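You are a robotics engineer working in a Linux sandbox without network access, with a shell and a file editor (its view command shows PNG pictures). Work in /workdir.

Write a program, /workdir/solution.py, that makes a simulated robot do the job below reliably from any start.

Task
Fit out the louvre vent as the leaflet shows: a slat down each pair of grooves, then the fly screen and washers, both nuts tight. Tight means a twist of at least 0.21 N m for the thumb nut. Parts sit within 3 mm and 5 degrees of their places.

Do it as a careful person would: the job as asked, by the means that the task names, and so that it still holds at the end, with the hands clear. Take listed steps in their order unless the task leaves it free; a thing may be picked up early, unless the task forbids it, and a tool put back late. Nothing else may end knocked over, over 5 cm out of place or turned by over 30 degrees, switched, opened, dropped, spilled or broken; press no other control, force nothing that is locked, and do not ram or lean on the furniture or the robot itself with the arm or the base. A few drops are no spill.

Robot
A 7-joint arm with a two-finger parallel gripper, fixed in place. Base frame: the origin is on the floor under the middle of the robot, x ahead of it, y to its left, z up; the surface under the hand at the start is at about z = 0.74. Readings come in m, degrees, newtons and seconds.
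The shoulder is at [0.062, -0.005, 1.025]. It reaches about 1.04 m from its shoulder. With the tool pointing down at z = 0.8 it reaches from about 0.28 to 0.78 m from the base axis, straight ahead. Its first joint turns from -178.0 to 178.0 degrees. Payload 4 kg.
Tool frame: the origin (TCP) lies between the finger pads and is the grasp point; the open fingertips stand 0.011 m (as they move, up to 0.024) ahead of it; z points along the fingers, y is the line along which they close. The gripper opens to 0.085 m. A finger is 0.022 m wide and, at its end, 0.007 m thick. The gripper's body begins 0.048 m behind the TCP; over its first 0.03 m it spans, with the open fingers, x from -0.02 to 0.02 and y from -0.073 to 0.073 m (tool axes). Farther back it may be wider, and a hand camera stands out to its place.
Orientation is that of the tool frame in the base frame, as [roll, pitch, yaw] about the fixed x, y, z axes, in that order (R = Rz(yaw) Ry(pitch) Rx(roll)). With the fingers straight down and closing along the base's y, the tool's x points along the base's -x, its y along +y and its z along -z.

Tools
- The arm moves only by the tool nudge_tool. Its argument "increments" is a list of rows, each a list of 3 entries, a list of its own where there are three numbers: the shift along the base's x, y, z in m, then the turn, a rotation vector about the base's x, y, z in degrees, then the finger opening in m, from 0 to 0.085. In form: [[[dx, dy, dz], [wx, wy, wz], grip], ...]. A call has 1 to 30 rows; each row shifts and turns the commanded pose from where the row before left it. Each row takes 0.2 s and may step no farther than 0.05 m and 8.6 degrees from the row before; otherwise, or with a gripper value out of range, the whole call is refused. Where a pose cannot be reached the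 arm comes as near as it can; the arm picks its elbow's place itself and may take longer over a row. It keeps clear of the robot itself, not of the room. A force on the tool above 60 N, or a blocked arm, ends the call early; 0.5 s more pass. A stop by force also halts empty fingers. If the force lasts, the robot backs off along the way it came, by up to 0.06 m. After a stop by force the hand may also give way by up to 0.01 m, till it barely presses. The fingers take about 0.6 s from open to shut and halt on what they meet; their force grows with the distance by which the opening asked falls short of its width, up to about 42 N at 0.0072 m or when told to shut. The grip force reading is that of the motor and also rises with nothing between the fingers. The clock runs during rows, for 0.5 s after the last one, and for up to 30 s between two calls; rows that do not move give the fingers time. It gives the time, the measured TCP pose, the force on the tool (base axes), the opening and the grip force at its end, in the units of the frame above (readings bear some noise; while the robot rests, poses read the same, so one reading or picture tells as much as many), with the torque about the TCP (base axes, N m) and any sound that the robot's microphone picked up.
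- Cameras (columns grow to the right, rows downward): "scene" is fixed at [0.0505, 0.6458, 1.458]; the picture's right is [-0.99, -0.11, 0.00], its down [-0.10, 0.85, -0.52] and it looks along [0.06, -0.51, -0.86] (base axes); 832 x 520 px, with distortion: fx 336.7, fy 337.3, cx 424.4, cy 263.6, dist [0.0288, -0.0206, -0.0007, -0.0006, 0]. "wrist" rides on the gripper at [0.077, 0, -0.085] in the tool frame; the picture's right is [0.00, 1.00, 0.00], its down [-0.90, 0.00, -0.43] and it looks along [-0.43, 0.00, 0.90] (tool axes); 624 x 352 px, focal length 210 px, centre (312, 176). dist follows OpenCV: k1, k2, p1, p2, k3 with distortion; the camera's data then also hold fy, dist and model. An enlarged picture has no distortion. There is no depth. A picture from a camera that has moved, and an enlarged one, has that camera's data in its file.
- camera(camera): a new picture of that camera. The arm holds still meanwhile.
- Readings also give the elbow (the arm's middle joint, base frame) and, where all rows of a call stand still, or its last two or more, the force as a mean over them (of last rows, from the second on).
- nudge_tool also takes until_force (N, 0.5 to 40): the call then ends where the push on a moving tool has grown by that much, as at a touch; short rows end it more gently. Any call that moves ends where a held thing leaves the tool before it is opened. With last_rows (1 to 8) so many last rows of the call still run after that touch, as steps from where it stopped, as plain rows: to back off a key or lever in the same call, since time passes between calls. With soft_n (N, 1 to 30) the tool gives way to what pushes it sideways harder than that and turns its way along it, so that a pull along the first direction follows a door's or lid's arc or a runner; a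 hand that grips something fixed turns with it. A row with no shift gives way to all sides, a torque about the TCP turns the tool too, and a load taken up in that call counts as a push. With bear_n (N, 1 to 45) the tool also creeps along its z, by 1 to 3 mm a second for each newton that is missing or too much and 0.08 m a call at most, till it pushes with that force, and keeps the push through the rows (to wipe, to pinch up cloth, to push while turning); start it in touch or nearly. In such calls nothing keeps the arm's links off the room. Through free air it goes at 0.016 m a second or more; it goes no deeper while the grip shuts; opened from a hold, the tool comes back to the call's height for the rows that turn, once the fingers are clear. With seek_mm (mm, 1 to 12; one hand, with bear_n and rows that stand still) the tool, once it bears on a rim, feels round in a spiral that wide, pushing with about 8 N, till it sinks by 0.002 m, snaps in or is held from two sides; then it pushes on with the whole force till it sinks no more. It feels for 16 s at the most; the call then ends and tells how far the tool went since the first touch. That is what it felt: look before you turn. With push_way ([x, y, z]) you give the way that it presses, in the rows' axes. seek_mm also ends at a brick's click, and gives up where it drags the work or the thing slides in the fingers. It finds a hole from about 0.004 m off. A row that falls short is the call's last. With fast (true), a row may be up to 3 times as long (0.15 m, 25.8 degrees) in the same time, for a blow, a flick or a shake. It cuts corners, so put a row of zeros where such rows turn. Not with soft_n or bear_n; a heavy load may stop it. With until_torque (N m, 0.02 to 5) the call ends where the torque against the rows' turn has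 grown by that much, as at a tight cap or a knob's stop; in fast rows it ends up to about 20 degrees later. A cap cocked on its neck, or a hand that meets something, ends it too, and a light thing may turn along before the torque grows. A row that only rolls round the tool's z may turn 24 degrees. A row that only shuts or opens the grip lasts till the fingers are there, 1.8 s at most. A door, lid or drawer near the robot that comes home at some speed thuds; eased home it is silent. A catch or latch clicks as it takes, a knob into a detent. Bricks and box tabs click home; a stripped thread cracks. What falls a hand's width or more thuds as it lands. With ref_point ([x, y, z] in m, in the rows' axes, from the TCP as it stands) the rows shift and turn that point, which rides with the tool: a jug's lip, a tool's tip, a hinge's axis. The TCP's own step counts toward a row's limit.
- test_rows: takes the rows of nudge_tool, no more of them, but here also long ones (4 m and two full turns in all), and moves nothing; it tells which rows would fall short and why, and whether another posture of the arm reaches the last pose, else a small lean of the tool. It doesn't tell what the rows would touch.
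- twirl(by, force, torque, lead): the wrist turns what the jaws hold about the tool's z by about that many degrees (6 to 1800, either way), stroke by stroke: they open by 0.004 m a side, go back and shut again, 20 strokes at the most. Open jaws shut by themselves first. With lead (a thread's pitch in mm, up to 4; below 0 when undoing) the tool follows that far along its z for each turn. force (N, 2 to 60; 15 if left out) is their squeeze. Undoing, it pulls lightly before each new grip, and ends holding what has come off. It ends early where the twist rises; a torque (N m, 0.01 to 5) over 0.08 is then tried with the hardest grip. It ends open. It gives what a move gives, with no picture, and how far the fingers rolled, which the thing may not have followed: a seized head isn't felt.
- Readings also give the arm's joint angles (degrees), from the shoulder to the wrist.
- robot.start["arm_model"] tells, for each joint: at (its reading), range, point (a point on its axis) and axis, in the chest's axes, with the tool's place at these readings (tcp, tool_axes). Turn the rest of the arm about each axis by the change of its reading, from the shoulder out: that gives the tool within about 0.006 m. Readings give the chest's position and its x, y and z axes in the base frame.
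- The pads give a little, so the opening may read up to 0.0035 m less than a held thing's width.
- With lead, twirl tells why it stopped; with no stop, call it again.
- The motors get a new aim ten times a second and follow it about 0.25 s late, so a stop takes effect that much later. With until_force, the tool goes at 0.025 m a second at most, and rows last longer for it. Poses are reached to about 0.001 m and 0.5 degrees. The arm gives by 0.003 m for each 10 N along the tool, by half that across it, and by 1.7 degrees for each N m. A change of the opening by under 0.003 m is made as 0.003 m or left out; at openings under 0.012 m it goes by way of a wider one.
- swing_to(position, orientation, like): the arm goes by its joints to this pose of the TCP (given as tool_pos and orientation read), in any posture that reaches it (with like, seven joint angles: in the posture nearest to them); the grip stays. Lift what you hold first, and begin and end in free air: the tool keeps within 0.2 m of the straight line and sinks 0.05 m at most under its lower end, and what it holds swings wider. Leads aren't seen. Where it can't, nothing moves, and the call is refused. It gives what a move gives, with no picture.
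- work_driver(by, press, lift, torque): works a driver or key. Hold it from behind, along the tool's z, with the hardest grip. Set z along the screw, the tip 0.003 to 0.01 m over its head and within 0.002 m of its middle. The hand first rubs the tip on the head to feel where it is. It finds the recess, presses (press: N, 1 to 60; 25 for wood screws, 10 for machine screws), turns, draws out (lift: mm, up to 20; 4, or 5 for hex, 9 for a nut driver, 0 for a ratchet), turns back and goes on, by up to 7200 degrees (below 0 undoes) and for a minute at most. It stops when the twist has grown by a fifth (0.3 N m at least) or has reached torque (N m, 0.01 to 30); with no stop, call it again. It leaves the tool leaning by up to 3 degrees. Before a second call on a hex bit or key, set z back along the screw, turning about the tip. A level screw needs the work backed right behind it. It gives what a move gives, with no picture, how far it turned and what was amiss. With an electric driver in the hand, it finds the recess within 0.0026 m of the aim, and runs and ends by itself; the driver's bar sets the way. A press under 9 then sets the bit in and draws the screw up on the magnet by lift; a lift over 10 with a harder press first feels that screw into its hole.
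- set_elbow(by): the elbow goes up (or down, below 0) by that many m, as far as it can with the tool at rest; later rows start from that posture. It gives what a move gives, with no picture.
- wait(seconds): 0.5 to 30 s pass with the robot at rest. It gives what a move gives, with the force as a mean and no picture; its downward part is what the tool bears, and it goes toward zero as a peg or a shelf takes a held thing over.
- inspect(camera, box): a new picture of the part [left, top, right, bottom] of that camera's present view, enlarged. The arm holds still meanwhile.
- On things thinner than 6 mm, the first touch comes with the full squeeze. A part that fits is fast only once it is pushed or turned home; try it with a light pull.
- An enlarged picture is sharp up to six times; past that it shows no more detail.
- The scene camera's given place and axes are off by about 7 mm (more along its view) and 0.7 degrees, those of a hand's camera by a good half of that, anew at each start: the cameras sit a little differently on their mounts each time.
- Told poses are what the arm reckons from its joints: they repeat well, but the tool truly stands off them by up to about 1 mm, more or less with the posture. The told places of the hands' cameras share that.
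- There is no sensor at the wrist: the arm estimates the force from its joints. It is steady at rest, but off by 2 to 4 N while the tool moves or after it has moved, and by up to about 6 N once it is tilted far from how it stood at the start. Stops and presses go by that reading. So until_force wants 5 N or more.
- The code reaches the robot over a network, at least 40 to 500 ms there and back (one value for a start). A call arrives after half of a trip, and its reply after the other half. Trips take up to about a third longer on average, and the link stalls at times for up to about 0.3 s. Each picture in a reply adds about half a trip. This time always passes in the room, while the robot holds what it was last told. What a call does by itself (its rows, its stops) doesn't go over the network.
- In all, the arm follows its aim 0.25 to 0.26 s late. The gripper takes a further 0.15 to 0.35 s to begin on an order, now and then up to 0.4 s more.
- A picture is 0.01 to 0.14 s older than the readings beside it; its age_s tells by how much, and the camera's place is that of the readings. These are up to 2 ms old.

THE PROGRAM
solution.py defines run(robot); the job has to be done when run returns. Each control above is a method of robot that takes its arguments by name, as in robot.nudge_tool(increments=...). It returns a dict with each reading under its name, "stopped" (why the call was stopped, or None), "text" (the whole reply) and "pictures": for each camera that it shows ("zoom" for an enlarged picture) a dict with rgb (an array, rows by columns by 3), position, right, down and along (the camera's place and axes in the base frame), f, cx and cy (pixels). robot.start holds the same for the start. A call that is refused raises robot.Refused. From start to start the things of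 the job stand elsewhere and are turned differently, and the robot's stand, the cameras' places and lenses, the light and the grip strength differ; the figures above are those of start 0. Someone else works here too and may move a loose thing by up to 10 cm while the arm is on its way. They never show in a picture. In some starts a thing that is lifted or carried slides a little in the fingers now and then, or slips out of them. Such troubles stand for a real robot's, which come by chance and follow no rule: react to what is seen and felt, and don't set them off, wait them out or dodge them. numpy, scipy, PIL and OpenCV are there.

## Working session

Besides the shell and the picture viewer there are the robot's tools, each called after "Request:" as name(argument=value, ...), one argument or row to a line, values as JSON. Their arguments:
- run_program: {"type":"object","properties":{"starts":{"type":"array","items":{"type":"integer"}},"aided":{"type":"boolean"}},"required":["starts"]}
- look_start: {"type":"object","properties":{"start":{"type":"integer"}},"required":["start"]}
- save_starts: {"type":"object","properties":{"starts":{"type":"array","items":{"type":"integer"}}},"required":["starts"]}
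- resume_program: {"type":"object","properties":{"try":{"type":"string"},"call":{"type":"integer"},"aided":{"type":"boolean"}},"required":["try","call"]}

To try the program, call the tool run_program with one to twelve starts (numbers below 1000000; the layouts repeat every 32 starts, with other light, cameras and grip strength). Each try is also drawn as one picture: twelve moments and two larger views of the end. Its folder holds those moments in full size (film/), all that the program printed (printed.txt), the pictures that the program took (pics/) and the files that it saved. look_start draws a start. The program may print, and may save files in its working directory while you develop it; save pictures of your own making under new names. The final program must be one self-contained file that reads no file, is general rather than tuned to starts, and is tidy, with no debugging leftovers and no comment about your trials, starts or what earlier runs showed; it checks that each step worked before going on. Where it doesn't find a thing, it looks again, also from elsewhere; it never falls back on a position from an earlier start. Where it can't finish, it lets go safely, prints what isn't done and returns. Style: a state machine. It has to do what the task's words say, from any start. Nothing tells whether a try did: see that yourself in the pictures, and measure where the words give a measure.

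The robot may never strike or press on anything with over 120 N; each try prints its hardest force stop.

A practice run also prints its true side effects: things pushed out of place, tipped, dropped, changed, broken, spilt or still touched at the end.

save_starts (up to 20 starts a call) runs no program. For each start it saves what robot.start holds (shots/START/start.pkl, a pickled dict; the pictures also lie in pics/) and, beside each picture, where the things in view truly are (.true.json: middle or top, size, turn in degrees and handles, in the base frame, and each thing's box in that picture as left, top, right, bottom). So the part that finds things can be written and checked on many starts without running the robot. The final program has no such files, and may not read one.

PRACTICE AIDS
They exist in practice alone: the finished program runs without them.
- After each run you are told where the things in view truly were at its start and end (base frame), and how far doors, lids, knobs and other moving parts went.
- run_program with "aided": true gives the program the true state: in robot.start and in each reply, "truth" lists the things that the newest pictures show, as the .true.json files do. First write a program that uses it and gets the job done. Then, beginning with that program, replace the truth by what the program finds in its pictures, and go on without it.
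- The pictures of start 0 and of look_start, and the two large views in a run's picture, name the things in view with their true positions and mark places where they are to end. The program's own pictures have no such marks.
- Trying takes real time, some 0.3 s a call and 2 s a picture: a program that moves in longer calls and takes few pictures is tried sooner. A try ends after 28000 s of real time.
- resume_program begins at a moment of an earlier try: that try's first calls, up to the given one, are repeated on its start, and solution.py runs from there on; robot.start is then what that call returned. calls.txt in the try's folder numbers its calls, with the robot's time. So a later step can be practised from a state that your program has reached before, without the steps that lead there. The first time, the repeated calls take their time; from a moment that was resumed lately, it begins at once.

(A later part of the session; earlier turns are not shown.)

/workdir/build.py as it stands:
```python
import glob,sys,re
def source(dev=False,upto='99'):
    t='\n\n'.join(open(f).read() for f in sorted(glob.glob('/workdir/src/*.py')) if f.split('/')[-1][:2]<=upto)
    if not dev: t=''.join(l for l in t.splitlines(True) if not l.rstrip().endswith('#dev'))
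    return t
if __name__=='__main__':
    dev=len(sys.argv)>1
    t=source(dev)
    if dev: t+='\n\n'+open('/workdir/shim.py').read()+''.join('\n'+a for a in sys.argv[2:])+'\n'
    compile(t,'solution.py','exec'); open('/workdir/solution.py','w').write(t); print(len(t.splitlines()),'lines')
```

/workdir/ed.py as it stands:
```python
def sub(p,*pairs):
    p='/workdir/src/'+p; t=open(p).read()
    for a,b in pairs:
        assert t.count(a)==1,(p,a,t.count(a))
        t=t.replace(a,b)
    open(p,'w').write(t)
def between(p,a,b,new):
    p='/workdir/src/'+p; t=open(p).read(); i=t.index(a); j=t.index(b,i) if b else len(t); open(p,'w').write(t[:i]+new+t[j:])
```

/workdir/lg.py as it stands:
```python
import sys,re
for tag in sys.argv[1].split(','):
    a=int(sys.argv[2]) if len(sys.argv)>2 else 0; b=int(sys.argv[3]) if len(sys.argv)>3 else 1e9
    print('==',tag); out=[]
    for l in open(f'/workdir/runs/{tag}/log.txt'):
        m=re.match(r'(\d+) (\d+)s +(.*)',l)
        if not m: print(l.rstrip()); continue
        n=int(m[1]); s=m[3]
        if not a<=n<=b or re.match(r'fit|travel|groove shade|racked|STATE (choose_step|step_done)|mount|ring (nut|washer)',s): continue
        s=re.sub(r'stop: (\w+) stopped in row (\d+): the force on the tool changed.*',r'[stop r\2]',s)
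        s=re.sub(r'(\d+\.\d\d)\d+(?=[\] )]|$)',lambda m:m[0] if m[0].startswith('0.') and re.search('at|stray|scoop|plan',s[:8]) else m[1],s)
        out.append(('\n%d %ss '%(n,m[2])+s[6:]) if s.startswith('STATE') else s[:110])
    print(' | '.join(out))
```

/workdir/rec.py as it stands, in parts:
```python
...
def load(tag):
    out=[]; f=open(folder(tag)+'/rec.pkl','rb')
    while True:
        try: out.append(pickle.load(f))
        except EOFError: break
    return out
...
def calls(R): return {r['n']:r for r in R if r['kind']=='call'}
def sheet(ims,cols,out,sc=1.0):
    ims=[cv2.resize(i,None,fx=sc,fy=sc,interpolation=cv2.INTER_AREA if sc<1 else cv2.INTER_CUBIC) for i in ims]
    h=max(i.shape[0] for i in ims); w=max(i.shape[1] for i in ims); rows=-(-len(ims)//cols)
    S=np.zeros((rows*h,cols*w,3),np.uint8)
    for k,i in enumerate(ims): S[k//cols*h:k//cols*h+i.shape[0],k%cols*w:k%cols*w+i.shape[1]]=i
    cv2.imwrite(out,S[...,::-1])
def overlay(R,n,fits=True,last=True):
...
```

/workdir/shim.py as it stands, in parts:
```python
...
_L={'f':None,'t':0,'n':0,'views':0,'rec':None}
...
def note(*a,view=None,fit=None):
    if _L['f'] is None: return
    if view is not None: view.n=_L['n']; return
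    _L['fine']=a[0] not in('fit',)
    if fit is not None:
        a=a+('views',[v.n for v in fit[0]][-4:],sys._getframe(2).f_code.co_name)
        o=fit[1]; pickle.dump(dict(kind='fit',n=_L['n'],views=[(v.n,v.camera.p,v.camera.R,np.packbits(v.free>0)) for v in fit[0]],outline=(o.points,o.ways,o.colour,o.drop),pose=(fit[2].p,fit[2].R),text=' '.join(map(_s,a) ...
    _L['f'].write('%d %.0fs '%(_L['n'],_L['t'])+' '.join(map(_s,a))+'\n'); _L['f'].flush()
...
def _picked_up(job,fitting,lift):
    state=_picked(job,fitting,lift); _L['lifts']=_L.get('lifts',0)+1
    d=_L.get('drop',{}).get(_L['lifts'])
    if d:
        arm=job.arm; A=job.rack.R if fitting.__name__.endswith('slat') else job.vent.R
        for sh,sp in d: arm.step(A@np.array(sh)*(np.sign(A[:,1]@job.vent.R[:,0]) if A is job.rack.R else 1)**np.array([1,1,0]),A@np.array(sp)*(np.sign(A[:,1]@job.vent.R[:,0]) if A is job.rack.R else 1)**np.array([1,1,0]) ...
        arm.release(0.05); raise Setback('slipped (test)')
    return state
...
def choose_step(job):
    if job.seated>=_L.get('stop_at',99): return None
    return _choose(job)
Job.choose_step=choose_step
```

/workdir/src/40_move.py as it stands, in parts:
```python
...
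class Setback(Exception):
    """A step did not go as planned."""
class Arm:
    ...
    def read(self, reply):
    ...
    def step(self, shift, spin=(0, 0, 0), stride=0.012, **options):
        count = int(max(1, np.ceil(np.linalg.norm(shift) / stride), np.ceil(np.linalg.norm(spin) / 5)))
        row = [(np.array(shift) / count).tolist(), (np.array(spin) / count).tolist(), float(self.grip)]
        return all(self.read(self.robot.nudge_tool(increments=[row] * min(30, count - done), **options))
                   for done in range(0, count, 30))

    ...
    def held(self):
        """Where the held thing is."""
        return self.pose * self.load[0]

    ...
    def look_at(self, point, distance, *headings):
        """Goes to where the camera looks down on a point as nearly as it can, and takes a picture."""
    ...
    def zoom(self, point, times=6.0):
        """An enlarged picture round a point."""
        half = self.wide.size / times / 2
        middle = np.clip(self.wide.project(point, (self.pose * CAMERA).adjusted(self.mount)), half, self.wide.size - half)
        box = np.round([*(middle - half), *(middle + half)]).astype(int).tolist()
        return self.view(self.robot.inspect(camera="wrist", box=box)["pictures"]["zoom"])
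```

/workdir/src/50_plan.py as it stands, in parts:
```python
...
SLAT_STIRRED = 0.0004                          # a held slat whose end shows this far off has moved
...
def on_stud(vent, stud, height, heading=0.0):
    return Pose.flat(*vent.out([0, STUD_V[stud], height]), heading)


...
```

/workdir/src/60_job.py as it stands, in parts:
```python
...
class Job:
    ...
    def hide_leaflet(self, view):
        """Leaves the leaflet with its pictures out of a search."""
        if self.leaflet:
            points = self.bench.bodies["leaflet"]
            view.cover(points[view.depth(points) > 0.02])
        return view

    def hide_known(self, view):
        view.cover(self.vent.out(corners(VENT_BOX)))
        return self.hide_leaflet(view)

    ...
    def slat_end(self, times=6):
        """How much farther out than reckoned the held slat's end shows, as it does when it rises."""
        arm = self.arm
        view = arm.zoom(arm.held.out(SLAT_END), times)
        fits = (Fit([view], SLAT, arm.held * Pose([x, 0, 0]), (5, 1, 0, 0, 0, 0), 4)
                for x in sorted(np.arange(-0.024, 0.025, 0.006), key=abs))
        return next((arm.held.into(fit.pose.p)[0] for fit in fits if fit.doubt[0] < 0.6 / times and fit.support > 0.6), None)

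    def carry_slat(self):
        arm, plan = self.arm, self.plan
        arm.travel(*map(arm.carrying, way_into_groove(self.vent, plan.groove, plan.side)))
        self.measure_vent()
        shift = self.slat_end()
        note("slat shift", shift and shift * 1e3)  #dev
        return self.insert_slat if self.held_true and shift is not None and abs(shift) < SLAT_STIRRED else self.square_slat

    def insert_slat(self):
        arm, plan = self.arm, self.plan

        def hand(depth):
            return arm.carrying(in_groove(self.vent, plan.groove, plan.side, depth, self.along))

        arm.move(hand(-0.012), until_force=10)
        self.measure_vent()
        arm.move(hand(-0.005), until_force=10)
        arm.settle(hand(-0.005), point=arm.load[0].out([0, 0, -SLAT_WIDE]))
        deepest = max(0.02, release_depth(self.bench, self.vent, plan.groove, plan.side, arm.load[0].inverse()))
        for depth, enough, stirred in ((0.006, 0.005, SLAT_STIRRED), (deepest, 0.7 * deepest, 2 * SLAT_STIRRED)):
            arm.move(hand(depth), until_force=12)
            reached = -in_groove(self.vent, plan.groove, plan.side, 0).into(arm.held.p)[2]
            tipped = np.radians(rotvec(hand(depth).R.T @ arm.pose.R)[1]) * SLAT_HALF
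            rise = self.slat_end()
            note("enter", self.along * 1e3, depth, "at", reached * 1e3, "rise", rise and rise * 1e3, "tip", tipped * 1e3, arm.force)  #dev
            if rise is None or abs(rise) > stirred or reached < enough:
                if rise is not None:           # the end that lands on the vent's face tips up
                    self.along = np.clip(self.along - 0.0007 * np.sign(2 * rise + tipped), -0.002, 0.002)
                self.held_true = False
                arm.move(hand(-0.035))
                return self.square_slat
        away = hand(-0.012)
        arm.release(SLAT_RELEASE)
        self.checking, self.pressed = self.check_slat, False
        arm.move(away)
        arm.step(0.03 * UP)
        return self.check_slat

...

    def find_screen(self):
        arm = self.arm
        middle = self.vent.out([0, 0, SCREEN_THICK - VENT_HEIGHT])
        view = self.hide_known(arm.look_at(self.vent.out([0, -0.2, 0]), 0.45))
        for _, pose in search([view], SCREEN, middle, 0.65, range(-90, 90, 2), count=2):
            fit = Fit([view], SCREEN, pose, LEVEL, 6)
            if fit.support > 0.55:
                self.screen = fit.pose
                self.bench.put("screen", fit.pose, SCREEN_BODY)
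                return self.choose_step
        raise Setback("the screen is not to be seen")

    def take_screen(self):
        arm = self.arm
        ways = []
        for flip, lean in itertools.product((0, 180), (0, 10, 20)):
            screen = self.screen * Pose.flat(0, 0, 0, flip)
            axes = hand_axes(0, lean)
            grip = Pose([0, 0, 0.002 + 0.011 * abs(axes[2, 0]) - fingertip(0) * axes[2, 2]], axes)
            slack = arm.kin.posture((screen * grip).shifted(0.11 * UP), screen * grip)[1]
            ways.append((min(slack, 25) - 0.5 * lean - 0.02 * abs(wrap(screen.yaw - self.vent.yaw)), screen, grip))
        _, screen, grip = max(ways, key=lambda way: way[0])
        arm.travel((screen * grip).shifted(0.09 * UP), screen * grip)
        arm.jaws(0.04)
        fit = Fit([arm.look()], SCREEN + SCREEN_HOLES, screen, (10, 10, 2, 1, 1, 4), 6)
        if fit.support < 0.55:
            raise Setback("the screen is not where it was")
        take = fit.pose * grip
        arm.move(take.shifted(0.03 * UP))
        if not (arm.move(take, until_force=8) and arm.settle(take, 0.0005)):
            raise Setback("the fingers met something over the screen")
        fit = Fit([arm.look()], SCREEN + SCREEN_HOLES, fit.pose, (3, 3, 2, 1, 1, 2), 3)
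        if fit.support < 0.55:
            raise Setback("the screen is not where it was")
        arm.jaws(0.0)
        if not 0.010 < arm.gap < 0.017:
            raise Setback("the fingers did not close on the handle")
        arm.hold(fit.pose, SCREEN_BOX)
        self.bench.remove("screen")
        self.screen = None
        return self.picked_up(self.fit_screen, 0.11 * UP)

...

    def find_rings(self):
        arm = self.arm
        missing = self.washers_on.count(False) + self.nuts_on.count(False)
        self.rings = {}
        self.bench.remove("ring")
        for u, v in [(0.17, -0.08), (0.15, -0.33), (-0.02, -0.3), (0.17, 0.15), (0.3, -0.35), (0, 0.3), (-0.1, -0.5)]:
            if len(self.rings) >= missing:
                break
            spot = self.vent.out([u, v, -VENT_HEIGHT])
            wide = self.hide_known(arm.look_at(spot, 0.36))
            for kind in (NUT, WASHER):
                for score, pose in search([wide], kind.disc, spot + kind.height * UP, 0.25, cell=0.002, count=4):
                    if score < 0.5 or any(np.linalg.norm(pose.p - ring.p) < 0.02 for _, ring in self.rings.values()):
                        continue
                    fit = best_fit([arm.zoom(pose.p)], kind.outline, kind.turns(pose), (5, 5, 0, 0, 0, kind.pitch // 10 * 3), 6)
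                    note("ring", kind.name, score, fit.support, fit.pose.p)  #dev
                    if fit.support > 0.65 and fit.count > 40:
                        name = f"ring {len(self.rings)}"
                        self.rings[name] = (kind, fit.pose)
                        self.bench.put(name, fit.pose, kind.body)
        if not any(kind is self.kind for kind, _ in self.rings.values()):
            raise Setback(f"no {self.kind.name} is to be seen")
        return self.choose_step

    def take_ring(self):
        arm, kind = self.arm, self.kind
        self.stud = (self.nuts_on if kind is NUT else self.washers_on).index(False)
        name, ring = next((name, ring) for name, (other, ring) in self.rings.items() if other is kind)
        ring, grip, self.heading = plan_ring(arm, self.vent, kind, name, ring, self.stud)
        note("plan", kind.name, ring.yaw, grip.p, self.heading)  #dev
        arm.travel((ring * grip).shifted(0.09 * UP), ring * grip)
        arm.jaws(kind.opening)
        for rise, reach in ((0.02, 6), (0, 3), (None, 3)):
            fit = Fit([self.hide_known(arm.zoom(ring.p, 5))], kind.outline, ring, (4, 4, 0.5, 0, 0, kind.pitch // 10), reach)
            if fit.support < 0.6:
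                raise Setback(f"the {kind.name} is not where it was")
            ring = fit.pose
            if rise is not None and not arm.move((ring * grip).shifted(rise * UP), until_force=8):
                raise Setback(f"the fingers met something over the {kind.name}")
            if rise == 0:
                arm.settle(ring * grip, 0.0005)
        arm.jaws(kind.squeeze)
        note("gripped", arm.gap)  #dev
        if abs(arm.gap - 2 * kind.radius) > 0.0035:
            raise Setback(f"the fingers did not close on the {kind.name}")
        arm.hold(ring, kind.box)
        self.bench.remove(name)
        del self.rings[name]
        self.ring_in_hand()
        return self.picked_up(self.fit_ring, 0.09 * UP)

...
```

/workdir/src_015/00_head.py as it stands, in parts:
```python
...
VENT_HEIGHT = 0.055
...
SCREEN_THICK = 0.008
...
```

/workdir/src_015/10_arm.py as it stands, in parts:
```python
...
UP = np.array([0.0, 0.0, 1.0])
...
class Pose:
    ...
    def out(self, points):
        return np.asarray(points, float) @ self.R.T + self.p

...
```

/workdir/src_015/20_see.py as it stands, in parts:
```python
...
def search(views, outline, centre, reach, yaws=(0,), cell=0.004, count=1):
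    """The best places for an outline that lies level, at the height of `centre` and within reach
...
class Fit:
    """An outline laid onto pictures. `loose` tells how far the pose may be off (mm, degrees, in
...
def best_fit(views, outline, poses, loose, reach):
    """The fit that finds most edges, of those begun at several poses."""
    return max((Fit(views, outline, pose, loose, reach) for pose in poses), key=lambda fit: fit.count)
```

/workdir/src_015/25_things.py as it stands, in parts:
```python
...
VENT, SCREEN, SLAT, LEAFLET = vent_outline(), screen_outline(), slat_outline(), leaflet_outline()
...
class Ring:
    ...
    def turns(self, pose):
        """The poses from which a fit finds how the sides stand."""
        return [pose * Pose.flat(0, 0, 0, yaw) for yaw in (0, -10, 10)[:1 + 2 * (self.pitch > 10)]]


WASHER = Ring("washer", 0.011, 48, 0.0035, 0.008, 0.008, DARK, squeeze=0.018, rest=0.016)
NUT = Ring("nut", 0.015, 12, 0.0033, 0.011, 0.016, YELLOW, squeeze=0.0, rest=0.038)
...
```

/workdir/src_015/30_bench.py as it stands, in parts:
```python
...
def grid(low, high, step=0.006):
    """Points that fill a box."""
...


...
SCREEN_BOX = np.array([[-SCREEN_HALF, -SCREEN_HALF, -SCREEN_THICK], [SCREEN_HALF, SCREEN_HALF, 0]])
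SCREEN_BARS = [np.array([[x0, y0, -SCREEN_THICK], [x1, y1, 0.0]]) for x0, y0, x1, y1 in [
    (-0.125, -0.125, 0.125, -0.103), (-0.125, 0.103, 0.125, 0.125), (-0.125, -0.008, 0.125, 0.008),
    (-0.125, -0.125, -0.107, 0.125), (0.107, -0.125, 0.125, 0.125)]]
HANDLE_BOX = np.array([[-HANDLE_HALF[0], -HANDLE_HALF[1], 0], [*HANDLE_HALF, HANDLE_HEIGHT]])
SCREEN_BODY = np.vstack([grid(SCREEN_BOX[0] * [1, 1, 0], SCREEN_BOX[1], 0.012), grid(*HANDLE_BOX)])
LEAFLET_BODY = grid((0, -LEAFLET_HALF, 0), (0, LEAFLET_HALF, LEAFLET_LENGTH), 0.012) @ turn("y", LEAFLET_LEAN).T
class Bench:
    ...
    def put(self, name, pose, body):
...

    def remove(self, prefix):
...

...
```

```bash
cd /workdir && python lg.py 016_start8,016_start19 | cut -c1-420 | grep -v "take_slat\|survey\|calibrate"
```

```text
== 016_start8

26 53s find_slats | slats 6 0 | 
41 96s choose_slat | plan 0 slat loose 5 (20 0.0000 0.0160 0 0.0260 33.28 80.52) | 
53 119s carry_slat | slat shift -0.3129 | 
58 128s insert_slat | enter 0.00 0.00 at 6.45 rise -0.39 tip 0.38 [-1.00 2.30 0.90] | enter 0.00 0.02 at 28.11 rise -0.39 tip -0.47 [-1.60 2.00 0.00] | 
68 141s check_slat | height 0 -0.14 | 
76 162s choose_slat | plan 1 slat loose 3 (20 0.0000 0.0220 0 0.0360 37.77 84.67) | 
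96 197s carry_slat | slat shift -0.2419 | 
101 206s insert_slat | enter 0.00 0.00 at 6.58 rise -0.27 tip -0.16 [-0.90 1.80 1.90] | enter 0.00 0.03 at 36.03 rise -0.29 tip -0.30 [-2.30 2.80 0.50] | 
113 221s check_slat | height 1 -0.40 | 
121 242s choose_slat | plan 2 slat loose 1 (20 0.0000 0.0220 0 0.0360 43.46 87.33) | 
138 275s carry_slat | slat shift 0.2916 | 
143 284s insert_slat | enter 0.00 0.00 at 6.32 rise 0.22 tip 0.36 [-0.70 2.30 0.20] | enter 0.00 0.03 at 35.30 rise 0.20 tip -0.76 [-1.50 2.50 -2.30] | 
159 303s check_slat | height 2 0.01 | 
167 325s choose_slat | plan 3 slat loose 0 (20 0.0000 0.0220 0 0.0360 49.46 90.20) | 
186 360s carry_slat | slat shift 0.2610 | 
191 370s insert_slat | enter 0.00 0.00 at 5.93 rise 0.19 tip -0.55 [-1.20 2.20 0.30] | enter 0.00 0.03 at 36.22 rise 0.22 tip -0.47 [-1.90 2.20 -1.30] | 
207 389s check_slat | height 3 0.33 | 
215 411s choose_slat | plan 4 slat loose 2 (20 0.0000 0.0220 0 0.0360 43.76 96.19) | 
236 448s carry_slat | slat shift 0.0373 | 
241 457s insert_slat | enter 0.00 0.00 at 5.92 rise -0.04 tip -0.70 [-0.90 1.90 -0.10] | enter 0.00 0.03 at 35.66 rise -0.05 tip -0.03 [-0.60 2.10 -0.20] | 
257 476s check_slat | height 4 0.73 | END real 361.59 cpu 32.89
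== 016_start19

27 60s find_slats | slats 6 0 | 
45 108s choose_slat | plan 0 slat loose 4 (35 0.0000 0.0160 0 0.0260 26.54 159.64) | 
64 143s carry_slat | slat shift 0.5787 | 
69 154s square_slat | touch [-0.30 0.60 3.07] [-0.40 -1.10 -0.30] | press [-0.49 -0.30 -0.81] [0.40 -0.05 0.08] [-1.80 -1.30 12.80] | squared [-0.60 -0.14 0.02] [-0.06 0.09 0.08] [-0.03 -0.32 0.04] [-1.80 -1.30 12.80] | 
76 172s carry_slat | slat shift 0.0021 | 
80 177s insert_slat | enter 0.00 0.00 at 6.10 rise -0.00 tip 0.07 [-0.50 -0.40 -1.00] | enter 0.00 0.02 at 26.45 rise -0.06 tip -0.05 [-1.50 -2.10 -2.30] | 
96 199s check_slat | height 0 -0.26 | 
105 222s choose_slat | plan 1 slat loose 3 (30 0.0000 0.0220 0 0.0360 28.69 145.33) | 
120 257s carry_slat | slat shift -0.0664 | 
125 268s insert_slat | enter 0.00 0.00 at 6.53 rise -0.11 tip -0.32 [0.20 -0.80 -3.40] | enter 0.00 0.03 at 35.99 rise -0.16 tip -0.49 [-0.40 -2.30 -1.80] | 
141 290s check_slat | height 1 -0.25 | 
150 313s choose_slat | plan 2 slat loose 0 (30 0.0000 0.0220 0 0.0360 25.61 136.39) | 
167 350s carry_slat | slat shift 0.0369 | 
173 363s insert_slat | enter 0.00 0.00 at 5.49 rise 0.01 tip -0.35 [-0.70 -2.10 -0.70] | enter 0.00 0.03 at 36.55 rise -0.03 tip -0.03 [0.00 -1.40 -1.40] | 
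189 385s check_slat | height 2 -0.19 | 
198 409s choose_slat | plan 3 slat loose 1 (25 0.0000 0.0220 0 0.0360 25.46 107.80) | 
216 445s carry_slat | slat shift -0.1246 | 
222 458s insert_slat | enter 0.00 0.00 at 6.01 rise -0.15 tip -0.32 [-1.10 -0.60 -1.70] | enter 0.00 0.03 at 35.73 rise -0.10 tip -0.32 [-0.20 -2.60 -2.30] | 
238 480s check_slat | height 3 0.00 | 
247 505s choose_slat | plan 4 slat loose 2 (20 0.0000 0.0220 0 0.0360 34.49 101.53) | 
266 541s carry_slat | slat shift -0.4470 | 
272 554s square_slat | touch [0.48 -0.22 2.80] [-1.10 -1.40 -0.10] | press [-0.01 0.40 -1.37] [0.30 0.05 0.13] [-4.50 -1.70 14.50] | squared [-1.04 0.39 -0.06] [-0.82 -0.23 -0.23] [-0.09 0.04 -0.01] [-4.50 -1.70 14.50] | 
284 590s carry_slat | slat shift 0.0065 | 
290 599s insert_slat | enter 0.00 0.00 at 5.34 rise -0.03 tip 0.16 [1.00 -2.20 -2.00] | enter 0.00 0.03 at 35.91 rise -0.05 tip -0.40 [0.20 -0.60 -2.50] | 
306 621s check_slat | height 4 0.39 | END real 439.80 cpu 35.66
```

```bash
cd /workdir && for t in $(ls runs | grep -E '^01[2345]'); do d=$(grep -c "DROP at" runs/$t/log.txt); s=$(grep "slat shift" runs/$t/log.txt | awk '{v=$5; if (v=="None"|| v>1 || v<-1) n++} END{print n+0}'); r=$(grep -c "STATE fit_ring" runs/$t/log.txt); m=$(grep -E "(ring|screen) moved" runs/$t/log.txt | tr -d '[]' | awk '{z=$7; if (z<-1.2||z>1.2) printf "%s:%s ", $3,z}'); echo "$t drops $d slides $s rings $r $m"; done | grep -v "drops 0 slides 0 rings [0-9]* $"; grep -h "DROP at" runs/01[2345]*/log.txt | cut -c1-110
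```

```text
012_start10 drops 0 slides 0 rings 4 ring:-2.44 ring:-1.47 
012_start3 drops 0 slides 0 rings 4 ring:-1.38 ring:-1.81 
012_start6 drops 0 slides 0 rings 4 ring:-3.26 
013_start12 drops 0 slides 1 rings 0 
013_start15 drops 0 slides 0 rings 4 ring:1.38 
013_start4 drops 0 slides 8 rings 0 
013_start5 drops 0 slides 4 rings 0 
013_start6 drops 0 slides 6 rings 0 
013_start8 drops 0 slides 1 rings 0 
014_start18 drops 0 slides 4 rings 0 
014_start19 drops 0 slides 5 rings 0 
014_start21 drops 1 slides 1 rings 0 
014_start5 drops 3 slides 1 rings 0 
015_start5 drops 3 slides 5 rings 4 
015_start8 drops 0 slides 9 rings 0 
100 186s DROP at [0.4642 0.3805 0.8914] lifted [0.0005 0.0002 0.0795] carry_slat
41 98s DROP at [0.4615 0.4035 0.9075] lifted [-0.0166 -0.0346 0.0953] carry_slat
281 577s DROP at [0.6607 0.4196 0.8513] lifted [-0.0003 -0.0001 0.0392] carry_slat
321 651s DROP at [0.6610 0.4190 0.8927] lifted [0.0003 0.0002 0.0805] carry_slat
60 140s DROP at [0.4788 0.4378 0.8400] lifted [0.0007 0.0001 0.0279] carry_slat
223 485s DROP at [0.4508 0.1428 0.8152] lifted [-0.0278 -0.2957 0.0021] carry_slat
465 967s DROP at [0.4578 0.1458 0.8062] lifted [-0.0671 0.0116 -0.0161] carry_slat
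```

```bash
cd /workdir && cat > /tmp/e.py <<'E'
import sys; sys.path.insert(0,'/workdir')
from ed import *
sub('60_job.py',
('''        shift = self.slat_end()
        note("slat shift", shift and shift * 1e3)  #dev
        return self.insert_slat if self.held_true and shift is not None and abs(shift) < SLAT_STIRRED else self.square_slat
''','''        self.end = self.slat_end()
        note("slat shift", self.end and self.end * 1e3)  #dev
        steady = self.held_true and self.end is not None and abs(self.end) < SLAT_STIRRED
        return self.insert_slat if steady else self.square_slat
'''),
('''            rise = self.slat_end()
            note("enter", self.along * 1e3, depth, "at", reached * 1e3, "rise", rise and rise * 1e3, "tip", tipped * 1e3, arm.force)  #dev
            if rise is None or abs(rise) > stirred or reached < enough:
                if rise is not None:           # the end that lands on the vent's face tips up
                    self.along = np.clip(self.along - 0.0007 * np.sign(2 * rise + tipped), -0.002, 0.002)
''','''            end = self.slat_end()
            note("enter", self.along * 1e3, depth, "at", reached * 1e3, "rise", end and (end - self.end) * 1e3, "tip", tipped * 1e3, arm.force)  #dev
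            if end is None or abs(end - self.end) > stirred or reached < enough:
                if end is not None:            # the end that lands on the vent's face tips up
                    self.along = np.clip(self.along - 0.0007 * np.sign(2 * (end - self.end) + tipped), -0.002, 0.002)
'''),
("((0.006, 0.005, SLAT_STIRRED)","((0.006, 0.0048, SLAT_STIRRED)"))
between('60_job.py','    def find_screen(self):','    def take_screen(self):','''    def find_screen(self):
        """Looks for the screen on the table, or aslant where it has fallen."""
        arm = self.arm
        for v in (-0.2, -0.4, 0.0):
            view = self.hide_leaflet(arm.look_at(self.vent.out([0, v, 0]), 0.45))
            found = [pose for height in (-VENT_HEIGHT, -VENT_HEIGHT / 2, 0) for _, pose in search(
                [view], SCREEN, self.vent.out([0, 0, height + SCREEN_THICK]), 0.65, range(-90, 90, 2), count=2)]
            rough = [Fit([view], SCREEN, pose, (20, 20, 20, 10, 10, 6), 20).pose for pose in found]
            fit = rough and best_fit([view], SCREEN, rough, (10, 10, 10, 4, 4, 4), 6)
            if fit and fit.support > 0.55 and fit.count > 200:
                note("screen", fit.pose.p, fit.pose.R[:, 2], fit.support, fit.count)  #dev
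                self.screen = fit.pose
                self.bench.put("screen", fit.pose, SCREEN_BODY)
                return self.choose_step
        raise Setback("the screen is not to be seen")

''')
sub('60_job.py',
("screen, (10, 10, 2, 1, 1, 4), 6)","screen, (10, 10, 4, 2, 2, 4), 6)"))
between('60_job.py','    def find_rings(self):','    def take_ring(self):','''    def spot_rings(self, view, spot, reach, loose):
        """Notes the washers and nuts that lie at about the height of a spot, within reach of it."""
        known = [on_stud(self.vent, stud, 0) for stud in (0, 1) if self.washers_on[stud]]
        for kind in (NUT, WASHER):
            for score, pose in search([view], kind.disc, spot + kind.height * UP, reach, cell=0.002, count=4):
                others = known + [ring for _, ring in self.rings.values()]
                if score > 0.5 and all(np.linalg.norm((pose.p - other.p)[:2]) > 0.02 for other in others):
                    fit = best_fit([self.arm.zoom(pose.p)], kind.outline, kind.turns(pose), (*loose, kind.pitch // 10 * 3), 6)
                    note("ring", kind.name, score, fit.support, fit.pose.p)  #dev
                    if fit.support > 0.65 and fit.count > 40:
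                        name = f"ring {len(self.rings)}"
                        self.rings[name] = (kind, fit.pose)
                        self.bench.put(name, fit.pose, kind.body)

    def find_rings(self):
        """Looks over the table and then, for one that may have fallen there, over the screen."""
        arm = self.arm
        missing = self.washers_on.count(False) + self.nuts_on.count(False)
        self.rings = {}
        self.bench.remove("ring")
        for u, v in [(0.17, -0.08), (0.15, -0.33), (-0.02, -0.3), (0.17, 0.15), (0.3, -0.35), (0, 0.3), (-0.1, -0.5)]:
            if len(self.rings) < missing:
                spot = self.vent.out([u, v, -VENT_HEIGHT])
                self.spot_rings(self.hide_known(arm.look_at(spot, 0.36)), spot, 0.25, (5, 5, 0, 0, 0))
        if len(self.rings) < missing:
            spot = self.vent.out([0, 0, SCREEN_THICK / 2])
            self.spot_rings(arm.look_at(spot, 0.28), spot, 0.2, (5, 5, 3, 0, 0))
        if not any(kind is self.kind for kind, _ in self.rings.values()):
            raise Setback(f"no {self.kind.name} is to be seen")
        return self.choose_step

''')
sub('60_job.py',
('''            fit = Fit([self.hide_known(arm.zoom(ring.p, 5))], kind.outline, ring, (4, 4, 0.5, 0, 0, kind.pitch // 10), reach)
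''','''            view, on_table = arm.zoom(ring.p, 5), ring.p[2] < self.vent.p[2]
            fit = Fit([self.hide_known(view) if on_table else view], kind.outline, ring,
                      (4, 4, 0.5 if on_table else 2, 0, 0, kind.pitch // 10), reach)
'''))
sub('30_bench.py',
("SCREEN_BODY = np.vstack([grid(SCREEN_BOX[0] * [1, 1, 0], SCREEN_BOX[1], 0.012), grid(*HANDLE_BOX)])",
 "SCREEN_BODY = np.vstack([grid(low * [1, 1, 0], high) for low, high in SCREEN_BARS] + [grid(*HANDLE_BOX)])"))
t=open('/workdir/shim.py').read()
t=t.replace("    if job.seated>=_L.get('stop_at',99): return None\n","    if _L.get('skip'): job.seated=6\n    if job.seated>=_L.get('stop_at',99) or _L.get('lifts',0)>=_L.get('max_lifts',999) and not job.arm.load and not job.checking: return None\n")
t=t.replace("A=job.rack.R if","A=job.rack.R if job.rack and")
t=t.replace("        for sh,sp in d: arm.step(A@np.array(sh)*(np.sign(A[:,1]@job.vent.R[:,0]) if A is job.rack.R else 1)**np.array([1,1,0]),A@np.array(sp)*(np.sign(A[:,1]@job.vent.R[:,0]) if A is job.rack.R else 1)**np.array([1,1,0]))\n",
"""        k=(np.sign(A[:,1]@job.vent.R[:,0]) if A is not job.vent.R else 1)**np.array([1,1,0])
        for sh,sp in d:
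            if len(sh)==4: arm.step(job.vent.out(sh[:3])-arm.held.p,stride=0.02); sh=(0,0,0)
            arm.step(A@np.array(sh)*k,A@np.array(sp)*k,stride=0.02)
""")
open('/workdir/shim.py','w').write(t)
E
python /tmp/e.py && sed -n '/^def _picked_up/,/^Job.picked_up/p' shim.py && python build.py dev "_L['skip']=1" "_L['drop']={1:[((0,0.17,0),(0,0,0))],3:[((0,0,0),(0,0,0))],4:[((0,0,0.02),(0,0,0)),((0.04,0.05,0.07,0),(0,0,0))],7:[((0,0,0),(0,0,0))],8:[((0,0,0.02),(0,0,0)),((0.04,-0.05,0.07,0),(0,0,0))]}"
```

```text
def _picked_up(job,fitting,lift):
    state=_picked(job,fitting,lift); _L['lifts']=_L.get('lifts',0)+1
    d=_L.get('drop',{}).get(_L['lifts'])
    if d:
        arm=job.arm; A=job.rack.R if job.rack and fitting.__name__.endswith('slat') else job.vent.R
        k=(np.sign(A[:,1]@job.vent.R[:,0]) if A is not job.vent.R else 1)**np.array([1,1,0])
        for sh,sp in d:
            if len(sh)==4: arm.step(job.vent.out(sh[:3])-arm.held.p,stride=0.02); sh=(0,0,0)
            arm.step(A@np.array(sh)*k,A@np.array(sp)*k,stride=0.02)
        arm.release(0.05); raise Setback('slipped (test)')
    return state
Job.picked_up=_picked_up
1861 lines
```

Request:
run_program(
  starts=[2,14],
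  aided=true,
)

```text
start 2: the program ran to its end; ended at 1032 s after 678 calls; force stops 0; side effects: none; picture: runs/017_start2/film.png
truly, at the start (base frame, m): louvre slat middle [0.397, 0.421, 0.775], turned -75.0 degrees; louvre slat middle [0.441, 0.433, 0.775], turned -75.0 degrees; louvre slat middle [0.486, 0.445, 0.775], turned -75.0 degrees; louvre slat middle [0.53, 0.457, 0.775], turned -75.0 degrees; louvre slat middle [0.575, 0.469, 0.775], turned -75.0 degrees; louvre slat middle [0.619, 0.481, 0.775], turned -75.0 degrees; fly screen middle [0.456, -0.151, 0.755], turned -85.0 degrees; rubber washer middle [0.721, -0.263, 0.744], turned 11.0 degrees; rubber washer middle [0.697, -0.163, 0.744], turned 28.0 degrees; thumb nut middle [0.753, -0.183, 0.748], turned -40.0 degrees; thumb nut middle [0.653, -0.341, 0.748], turned -112.0 degrees; louvre frame middle [0.5, 0.15, 0.782], turned -90.0 degrees
truly, at the end (base frame, m): louvre slat middle [0.397, 0.421, 0.775], turned -75.0 degrees; louvre slat middle [0.441, 0.433, 0.775], turned -75.0 degrees; louvre slat middle [0.486, 0.445, 0.775], turned -75.0 degrees; louvre slat middle [0.53, 0.457, 0.775], turned -75.0 degrees; louvre slat middle [0.575, 0.469, 0.775], turned -75.0 degrees; louvre slat middle [0.619, 0.481, 0.775], turned -75.0 degrees; fly screen middle [0.5, 0.15, 0.81], turned -90.0 degrees; rubber washer middle [0.5, 0.263, 0.807], turned 179.0 degrees; rubber washer middle [0.697, -0.152, 0.75], turned -12.0 degrees; thumb nut middle [0.753, -0.183, 0.748], turned -40.0 degrees; thumb nut middle [0.653, -0.341, 0.748], turned -112.0 degrees; louvre frame middle [0.5, 0.15, 0.782], turned -90.0 degrees; leaflet middle [0.819, 0.127, 0.873],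 turned -78.0 degrees; slat rack middle [0.508, 0.451, 0.753], turned -75.0 degrees
setback: slipped (test)
setback: slipped (test)
setback: slipped (test)
setback: no washer is to be seen
setback: no washer is to be seen
setback: no washer is to be seen
setback: no washer is to be seen
setback: no washer is to be seen
setback: no washer is to be seen
setback: no washer is to be seen
setback: no washer is to be seen
setback: no washer is to be seen
not done: left nut, tightening the left nut, right washer, right nut, tightening the right nut

start 14: the program ran to its end; ended at 670 s after 628 calls; force stops 0; side effects: none; picture: runs/017_start14/film.png
truly, at the start (base frame, m): louvre slat middle [0.401, 0.33, 0.775], turned -82.0 degrees; louvre slat middle [0.447, 0.337, 0.775], turned -82.0 degrees; louvre slat middle [0.493, 0.343, 0.775], turned -82.0 degrees; louvre slat middle [0.538, 0.349, 0.775], turned -82.0 degrees; louvre slat middle [0.584, 0.355, 0.775], turned -82.0 degrees; louvre slat middle [0.629, 0.362, 0.775], turned -82.0 degrees; fly screen middle [0.546, -0.313, 0.755], turned 103.0 degrees; rubber washer middle [0.762, 0.115, 0.744], turned -72.0 degrees; rubber washer middle [0.769, -0.236, 0.744], turned 154.0 degrees; thumb nut middle [0.784, -0.303, 0.748], turned -165.0 degrees; thumb nut middle [0.778, -0.088, 0.748], turned -113.0 degrees; slat rack middle [0.515, 0.346, 0.753], turned -82.0 degrees
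truly, at the end (base frame, m): louvre slat middle [0.401, 0.33, 0.775], turned -82.0 degrees; louvre slat middle [0.447, 0.337, 0.775], turned -82.0 degrees; louvre slat middle [0.493, 0.343, 0.775], turned -82.0 degrees; louvre slat middle [0.538, 0.349, 0.775], turned -82.0 degrees; louvre slat middle [0.584, 0.355, 0.775], turned -82.0 degrees; louvre slat middle [0.629, 0.362, 0.775], turned -82.0 degrees; fly screen middle [0.55, 0.049, 0.81], turned 90.0 degrees; rubber washer middle [0.589, 0.099, 0.803], turned -75.0 degrees; rubber washer middle [0.55, 0.164, 0.807], turned 95.0 degrees; thumb nut middle [0.784, -0.303, 0.748], turned -165.0 degrees; thumb nut middle [0.778, -0.088, 0.748], turned -113.0 degrees; louvre frame middle [0.55, 0.05, 0.782], turned -90.0 degrees; slat rack middle [0.515, 0.346, 0.753], turned -82.0 degrees
setback: slipped (test)
setback: slipped (test)
setback: slipped (test)
setback: no washer is to be seen
setback: no washer is to be seen
setback: no washer is to be seen
setback: no washer is to be seen
setback: no washer is to be seen
setback: no washer is to be seen
setback: no washer is to be seen
setback: no washer is to be seen
setback: no washer is to be seen
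not done: left nut, tightening the left nut, right washer, right nut, tightening the right nut
```

```bash
cd /workdir && python lg.py 017_start2 0 260 | cut -c1-250 | tail -42 | head -36;  python lg.py 017_start14 0 260 | cut -c1-250 | grep -E "screen|DROP" ; grep -E " ring (washer|nut)" runs/017_start14/log.txt | sed -n 10,30p
```

```text
== 017_start2

0 0s survey | 
7 20s calibrate | 
31 73s find_screen | screen [0.45 -0.15 0.74] [-0.00 0.00 1.00] 0.94 323 | 
34 83s take_screen | SETBACK slipped (test) | DROP at [0.4553 0.0197 0.8849] lifted [-0.0004 0.1705 0.1109] fit_screen | 
48 130s recover | 
50 133s find_vent | 
53 136s find_screen | screen [0.46 -0.04 0.79] [-0.05 -0.38 0.91] 0.91 256 | 
55 141s take_screen | 
70 186s fit_screen | screen moved [-0.12 0.05 -0.18] [0.01 -0.08 0.08] | enter [0.00 0.00] [-0.51 0.29 28.24] [2.10 0.30 -0.10] | down [-0.09 0.20 7.54] [1.20 -2.10 1.40] | 
86 209s check_screen | 
87 209s find_rings | 
97 217s take_ring | plan washer -15.00 [0.0000 0.0000 0.0180] -89.96 | gripped 0.02 | ring moved [-0.30 -0.44 0.46] [0.00 0.61 0.00] 0.95 | SETBACK slipped (test) | DROP at [0.6956 -0.1633 0.8577] lifted [-0.0002 0.0001 0.0907] fit_ring | 
115 248s recover | 
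117 251s find_vent | 
120 255s find_rings | 
164 307s take_ring | plan washer -15.00 [0.0000 0.0000 0.0180] -89.94 | gripped 0.02 | ring moved [-0.22 0.11 -0.51] [-0.00 0.39 -0.00] 1.00 | SETBACK slipped (test) | DROP at [0.5403 0.1997 0.8843] lifted [-0.1800 0.4623 0.1175] fit_ring | 
181 348s recover | 
183 350s find_vent | 
186 353s find_rings | 
232 406s take_ring | plan washer 90.00 [0.0000 0.0000 0.0180] -89.98 | gripped 0.02 | ring moved [-0.44 0.17 0.12] [0.00 -0.38 0.00] 0.91 | 
250 442s fit_ring | ring moved [-0.26 -0.01 -0.38] [-0.00 0.67 -0.00] 1.00
28 48s find_screen | screen [0.54 -0.31 0.74] [-0.00 0.00 1.00] 0.95 341 | 
31 56s take_screen | SETBACK slipped (test) | DROP at [0.5464 -0.1424 0.8844] lifted [-0.0007 0.1711 0.1107] fit_screen | 
53 104s find_screen | screen [0.54 -0.15 0.79] [0.08 -0.37 0.92] 0.94 278 | 
55 107s take_screen | 
70 147s fit_screen | screen moved [0.41 -0.25 0.14] [-0.07 -0.16 0.22] | enter [0.00 0.00] [0.12 -0.16 27.88] [0.90 -3.00 0.70] | down [0.17 -0.36 7.98] [1.40 -3.40 2.30] | 
86 164s check_screen | 
97 169s take_ring | plan washer 165.00 [0.0000 0.0000 0.0180] -90.01 | gripped 0.02 | ring moved [-0.74 0.03 0.19] [-0.00 -0.02 -0.00] 0.96 | SETBACK slipped (test) | DROP at [0.7623 0.1145 0.8557] lifted [-0.0000 -0.0002 0.0895] fit_ring | 
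133 218s take_ring | plan washer 165.00 [0.0000 0.0000 0.0180] -90.06 | gripped 0.02 | ring moved [-0.39 0.27 0.37] [0.00 -0.28 0.00] 0.95 | SETBACK slipped (test) | DROP at [0.5904 0.0991 0.8844] lifted [-0.1729 -0.0147 0.1178] fit_ring | 
128 215s ring washer 0.5643 0.0811 [0.7703 -0.2172 0.7490]
129 215s ring washer 0.5022 0.1239 [0.7684 -0.2432 0.7490]
132 218s ring nut 0.9123 1.00 [0.7839 -0.3033 0.7570]
133 218s ring washer 0.6246 0.8969 [0.7688 -0.2360 0.7490]
160 265s ring nut 0.9069 1.00 [0.7777 -0.0879 0.7572]
161 265s ring washer 0.7192 0.2212 [0.7678 -0.2310 0.7492]
162 265s ring washer 0.5676 0.0811 [0.7712 -0.2171 0.7492]
165 268s ring nut 0.9163 1.00 [0.7838 -0.3034 0.7572]
166 268s ring washer 0.6265 0.8485 [0.7687 -0.2362 0.7492]
169 271s ring nut 0.5433 0.0431 [0.3653 -0.1218 0.7572]
172 274s ring washer 0.5062 0.1712 [0.5557 0.3044 0.7492]
177 283s ring nut 0.5740 0.1552 [0.4243 0.4325 0.7572]
178 283s ring nut 0.5521 0.1379 [0.4512 0.2385 0.7572]
179 283s ring nut 0.5391 0.1638 [0.3726 0.4263 0.7572]
180 283s ring nut 0.5323 0.1810 [0.6498 0.2663 0.7572]
181 283s ring washer 0.6092 0.1121 [0.4223 0.2763 0.7492]
182 283s ring washer 0.5559 0.1091 [0.4026 0.4270 0.7492]
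183 283s ring washer 0.5502 0.1574 [0.4079 0.3871 0.7492]
184 283s ring washer 0.5390 0.0755 [0.4560 0.4342 0.7492]
188 290s ring washer 0.5391 0.1712 [0.3331 -0.3275 0.7492]
191 294s ring nut 0.5485 0.2417 [0.5628 0.2387 0.8151]
```

View /workdir/runs/017_start14/film.png

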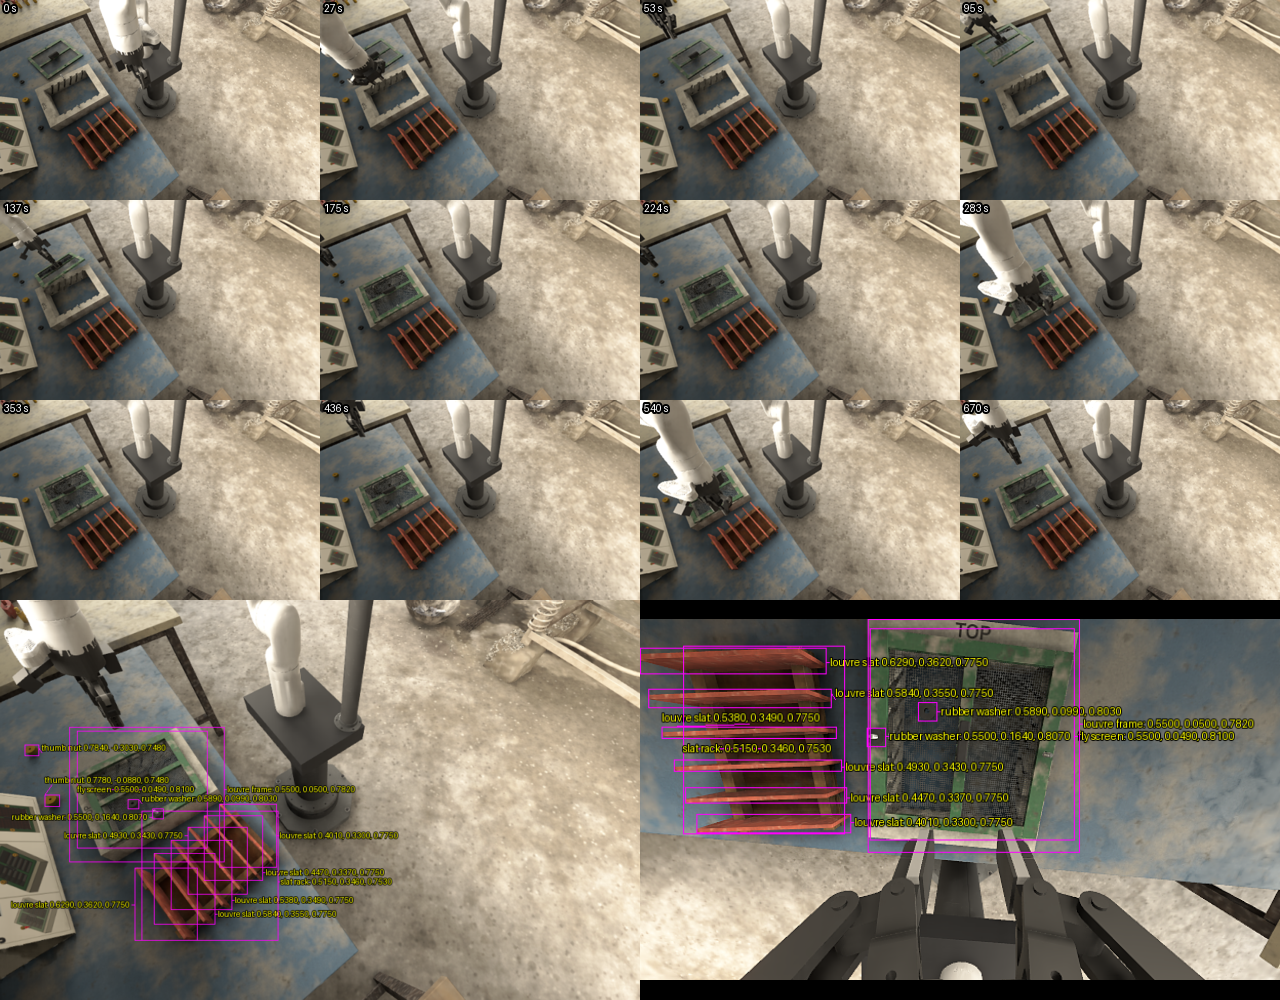

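```bash
cd /workdir && grep -E " ring (washer|nut)" runs/017_start2/log.txt | sed -n 5,12p;  grep -E " ring (washer|nut)" runs/017_start2/log.txt | grep "0.8[01]" | head -4; cat > /tmp/v.py <<'E'
import sys; sys.path.insert(0,'/workdir')
from rec import *
ims=[]
for tag,a,b in (('017_start14',189,191),('017_start2',121,128),('017_start2',228,232)):
    R=load(tag); C=calls(R)
    ns=[n for n in range(a,b+1) if C[n]['name'] in('camera','inspect')]; print(tag,[(n,C[n]['name']) for n in ns])
    ims+=[overlay(R,n,False) for n in ns[:2]]
sheet(ims,2,'/workdir/v1.png',1.2)
E
python /tmp/v.py
```

```text
96 217s ring washer 0.7975 0.8816 [0.6956 -0.1627 0.7486]
97 217s ring washer 0.7767 0.9528 [0.7195 -0.2622 0.7486]
123 260s ring washer 0.8102 0.2124 [0.6967 -0.1533 0.7491]
124 260s ring washer 0.5603 0.1327 [0.7464 -0.1692 0.7491]
127 265s ring nut 0.9103 1.00 [0.6514 -0.3397 0.7571]
128 265s ring nut 0.8621 1.00 [0.7514 -0.1821 0.7571]
129 265s ring washer 0.7851 0.9623 [0.7193 -0.2620 0.7491]
130 265s ring washer 0.6453 0.1579 [0.6957 -0.1524 0.7491]
123 260s ring washer 0.8102 0.2124 [0.6967 -0.1533 0.7491]
158 307s ring nut 0.6044 0.2155 [0.4767 0.3295 0.8135]
159 307s ring nut 0.5508 0.2155 [0.5188 0.3436 0.8095]
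160 307s ring nut 0.5250 0.1724 [0.3981 0.2632 0.8125]
017_start14 [(190, 'camera'), (191, 'inspect')]
017_start2 [(122, 'camera'), (123, 'inspect'), (124, 'inspect'), (126, 'camera'), (127, 'inspect'), (128, 'inspect')]
017_start2 [(228, 'inspect'), (229, 'inspect'), (230, 'inspect'), (231, 'inspect'), (232, 'inspect')]
```

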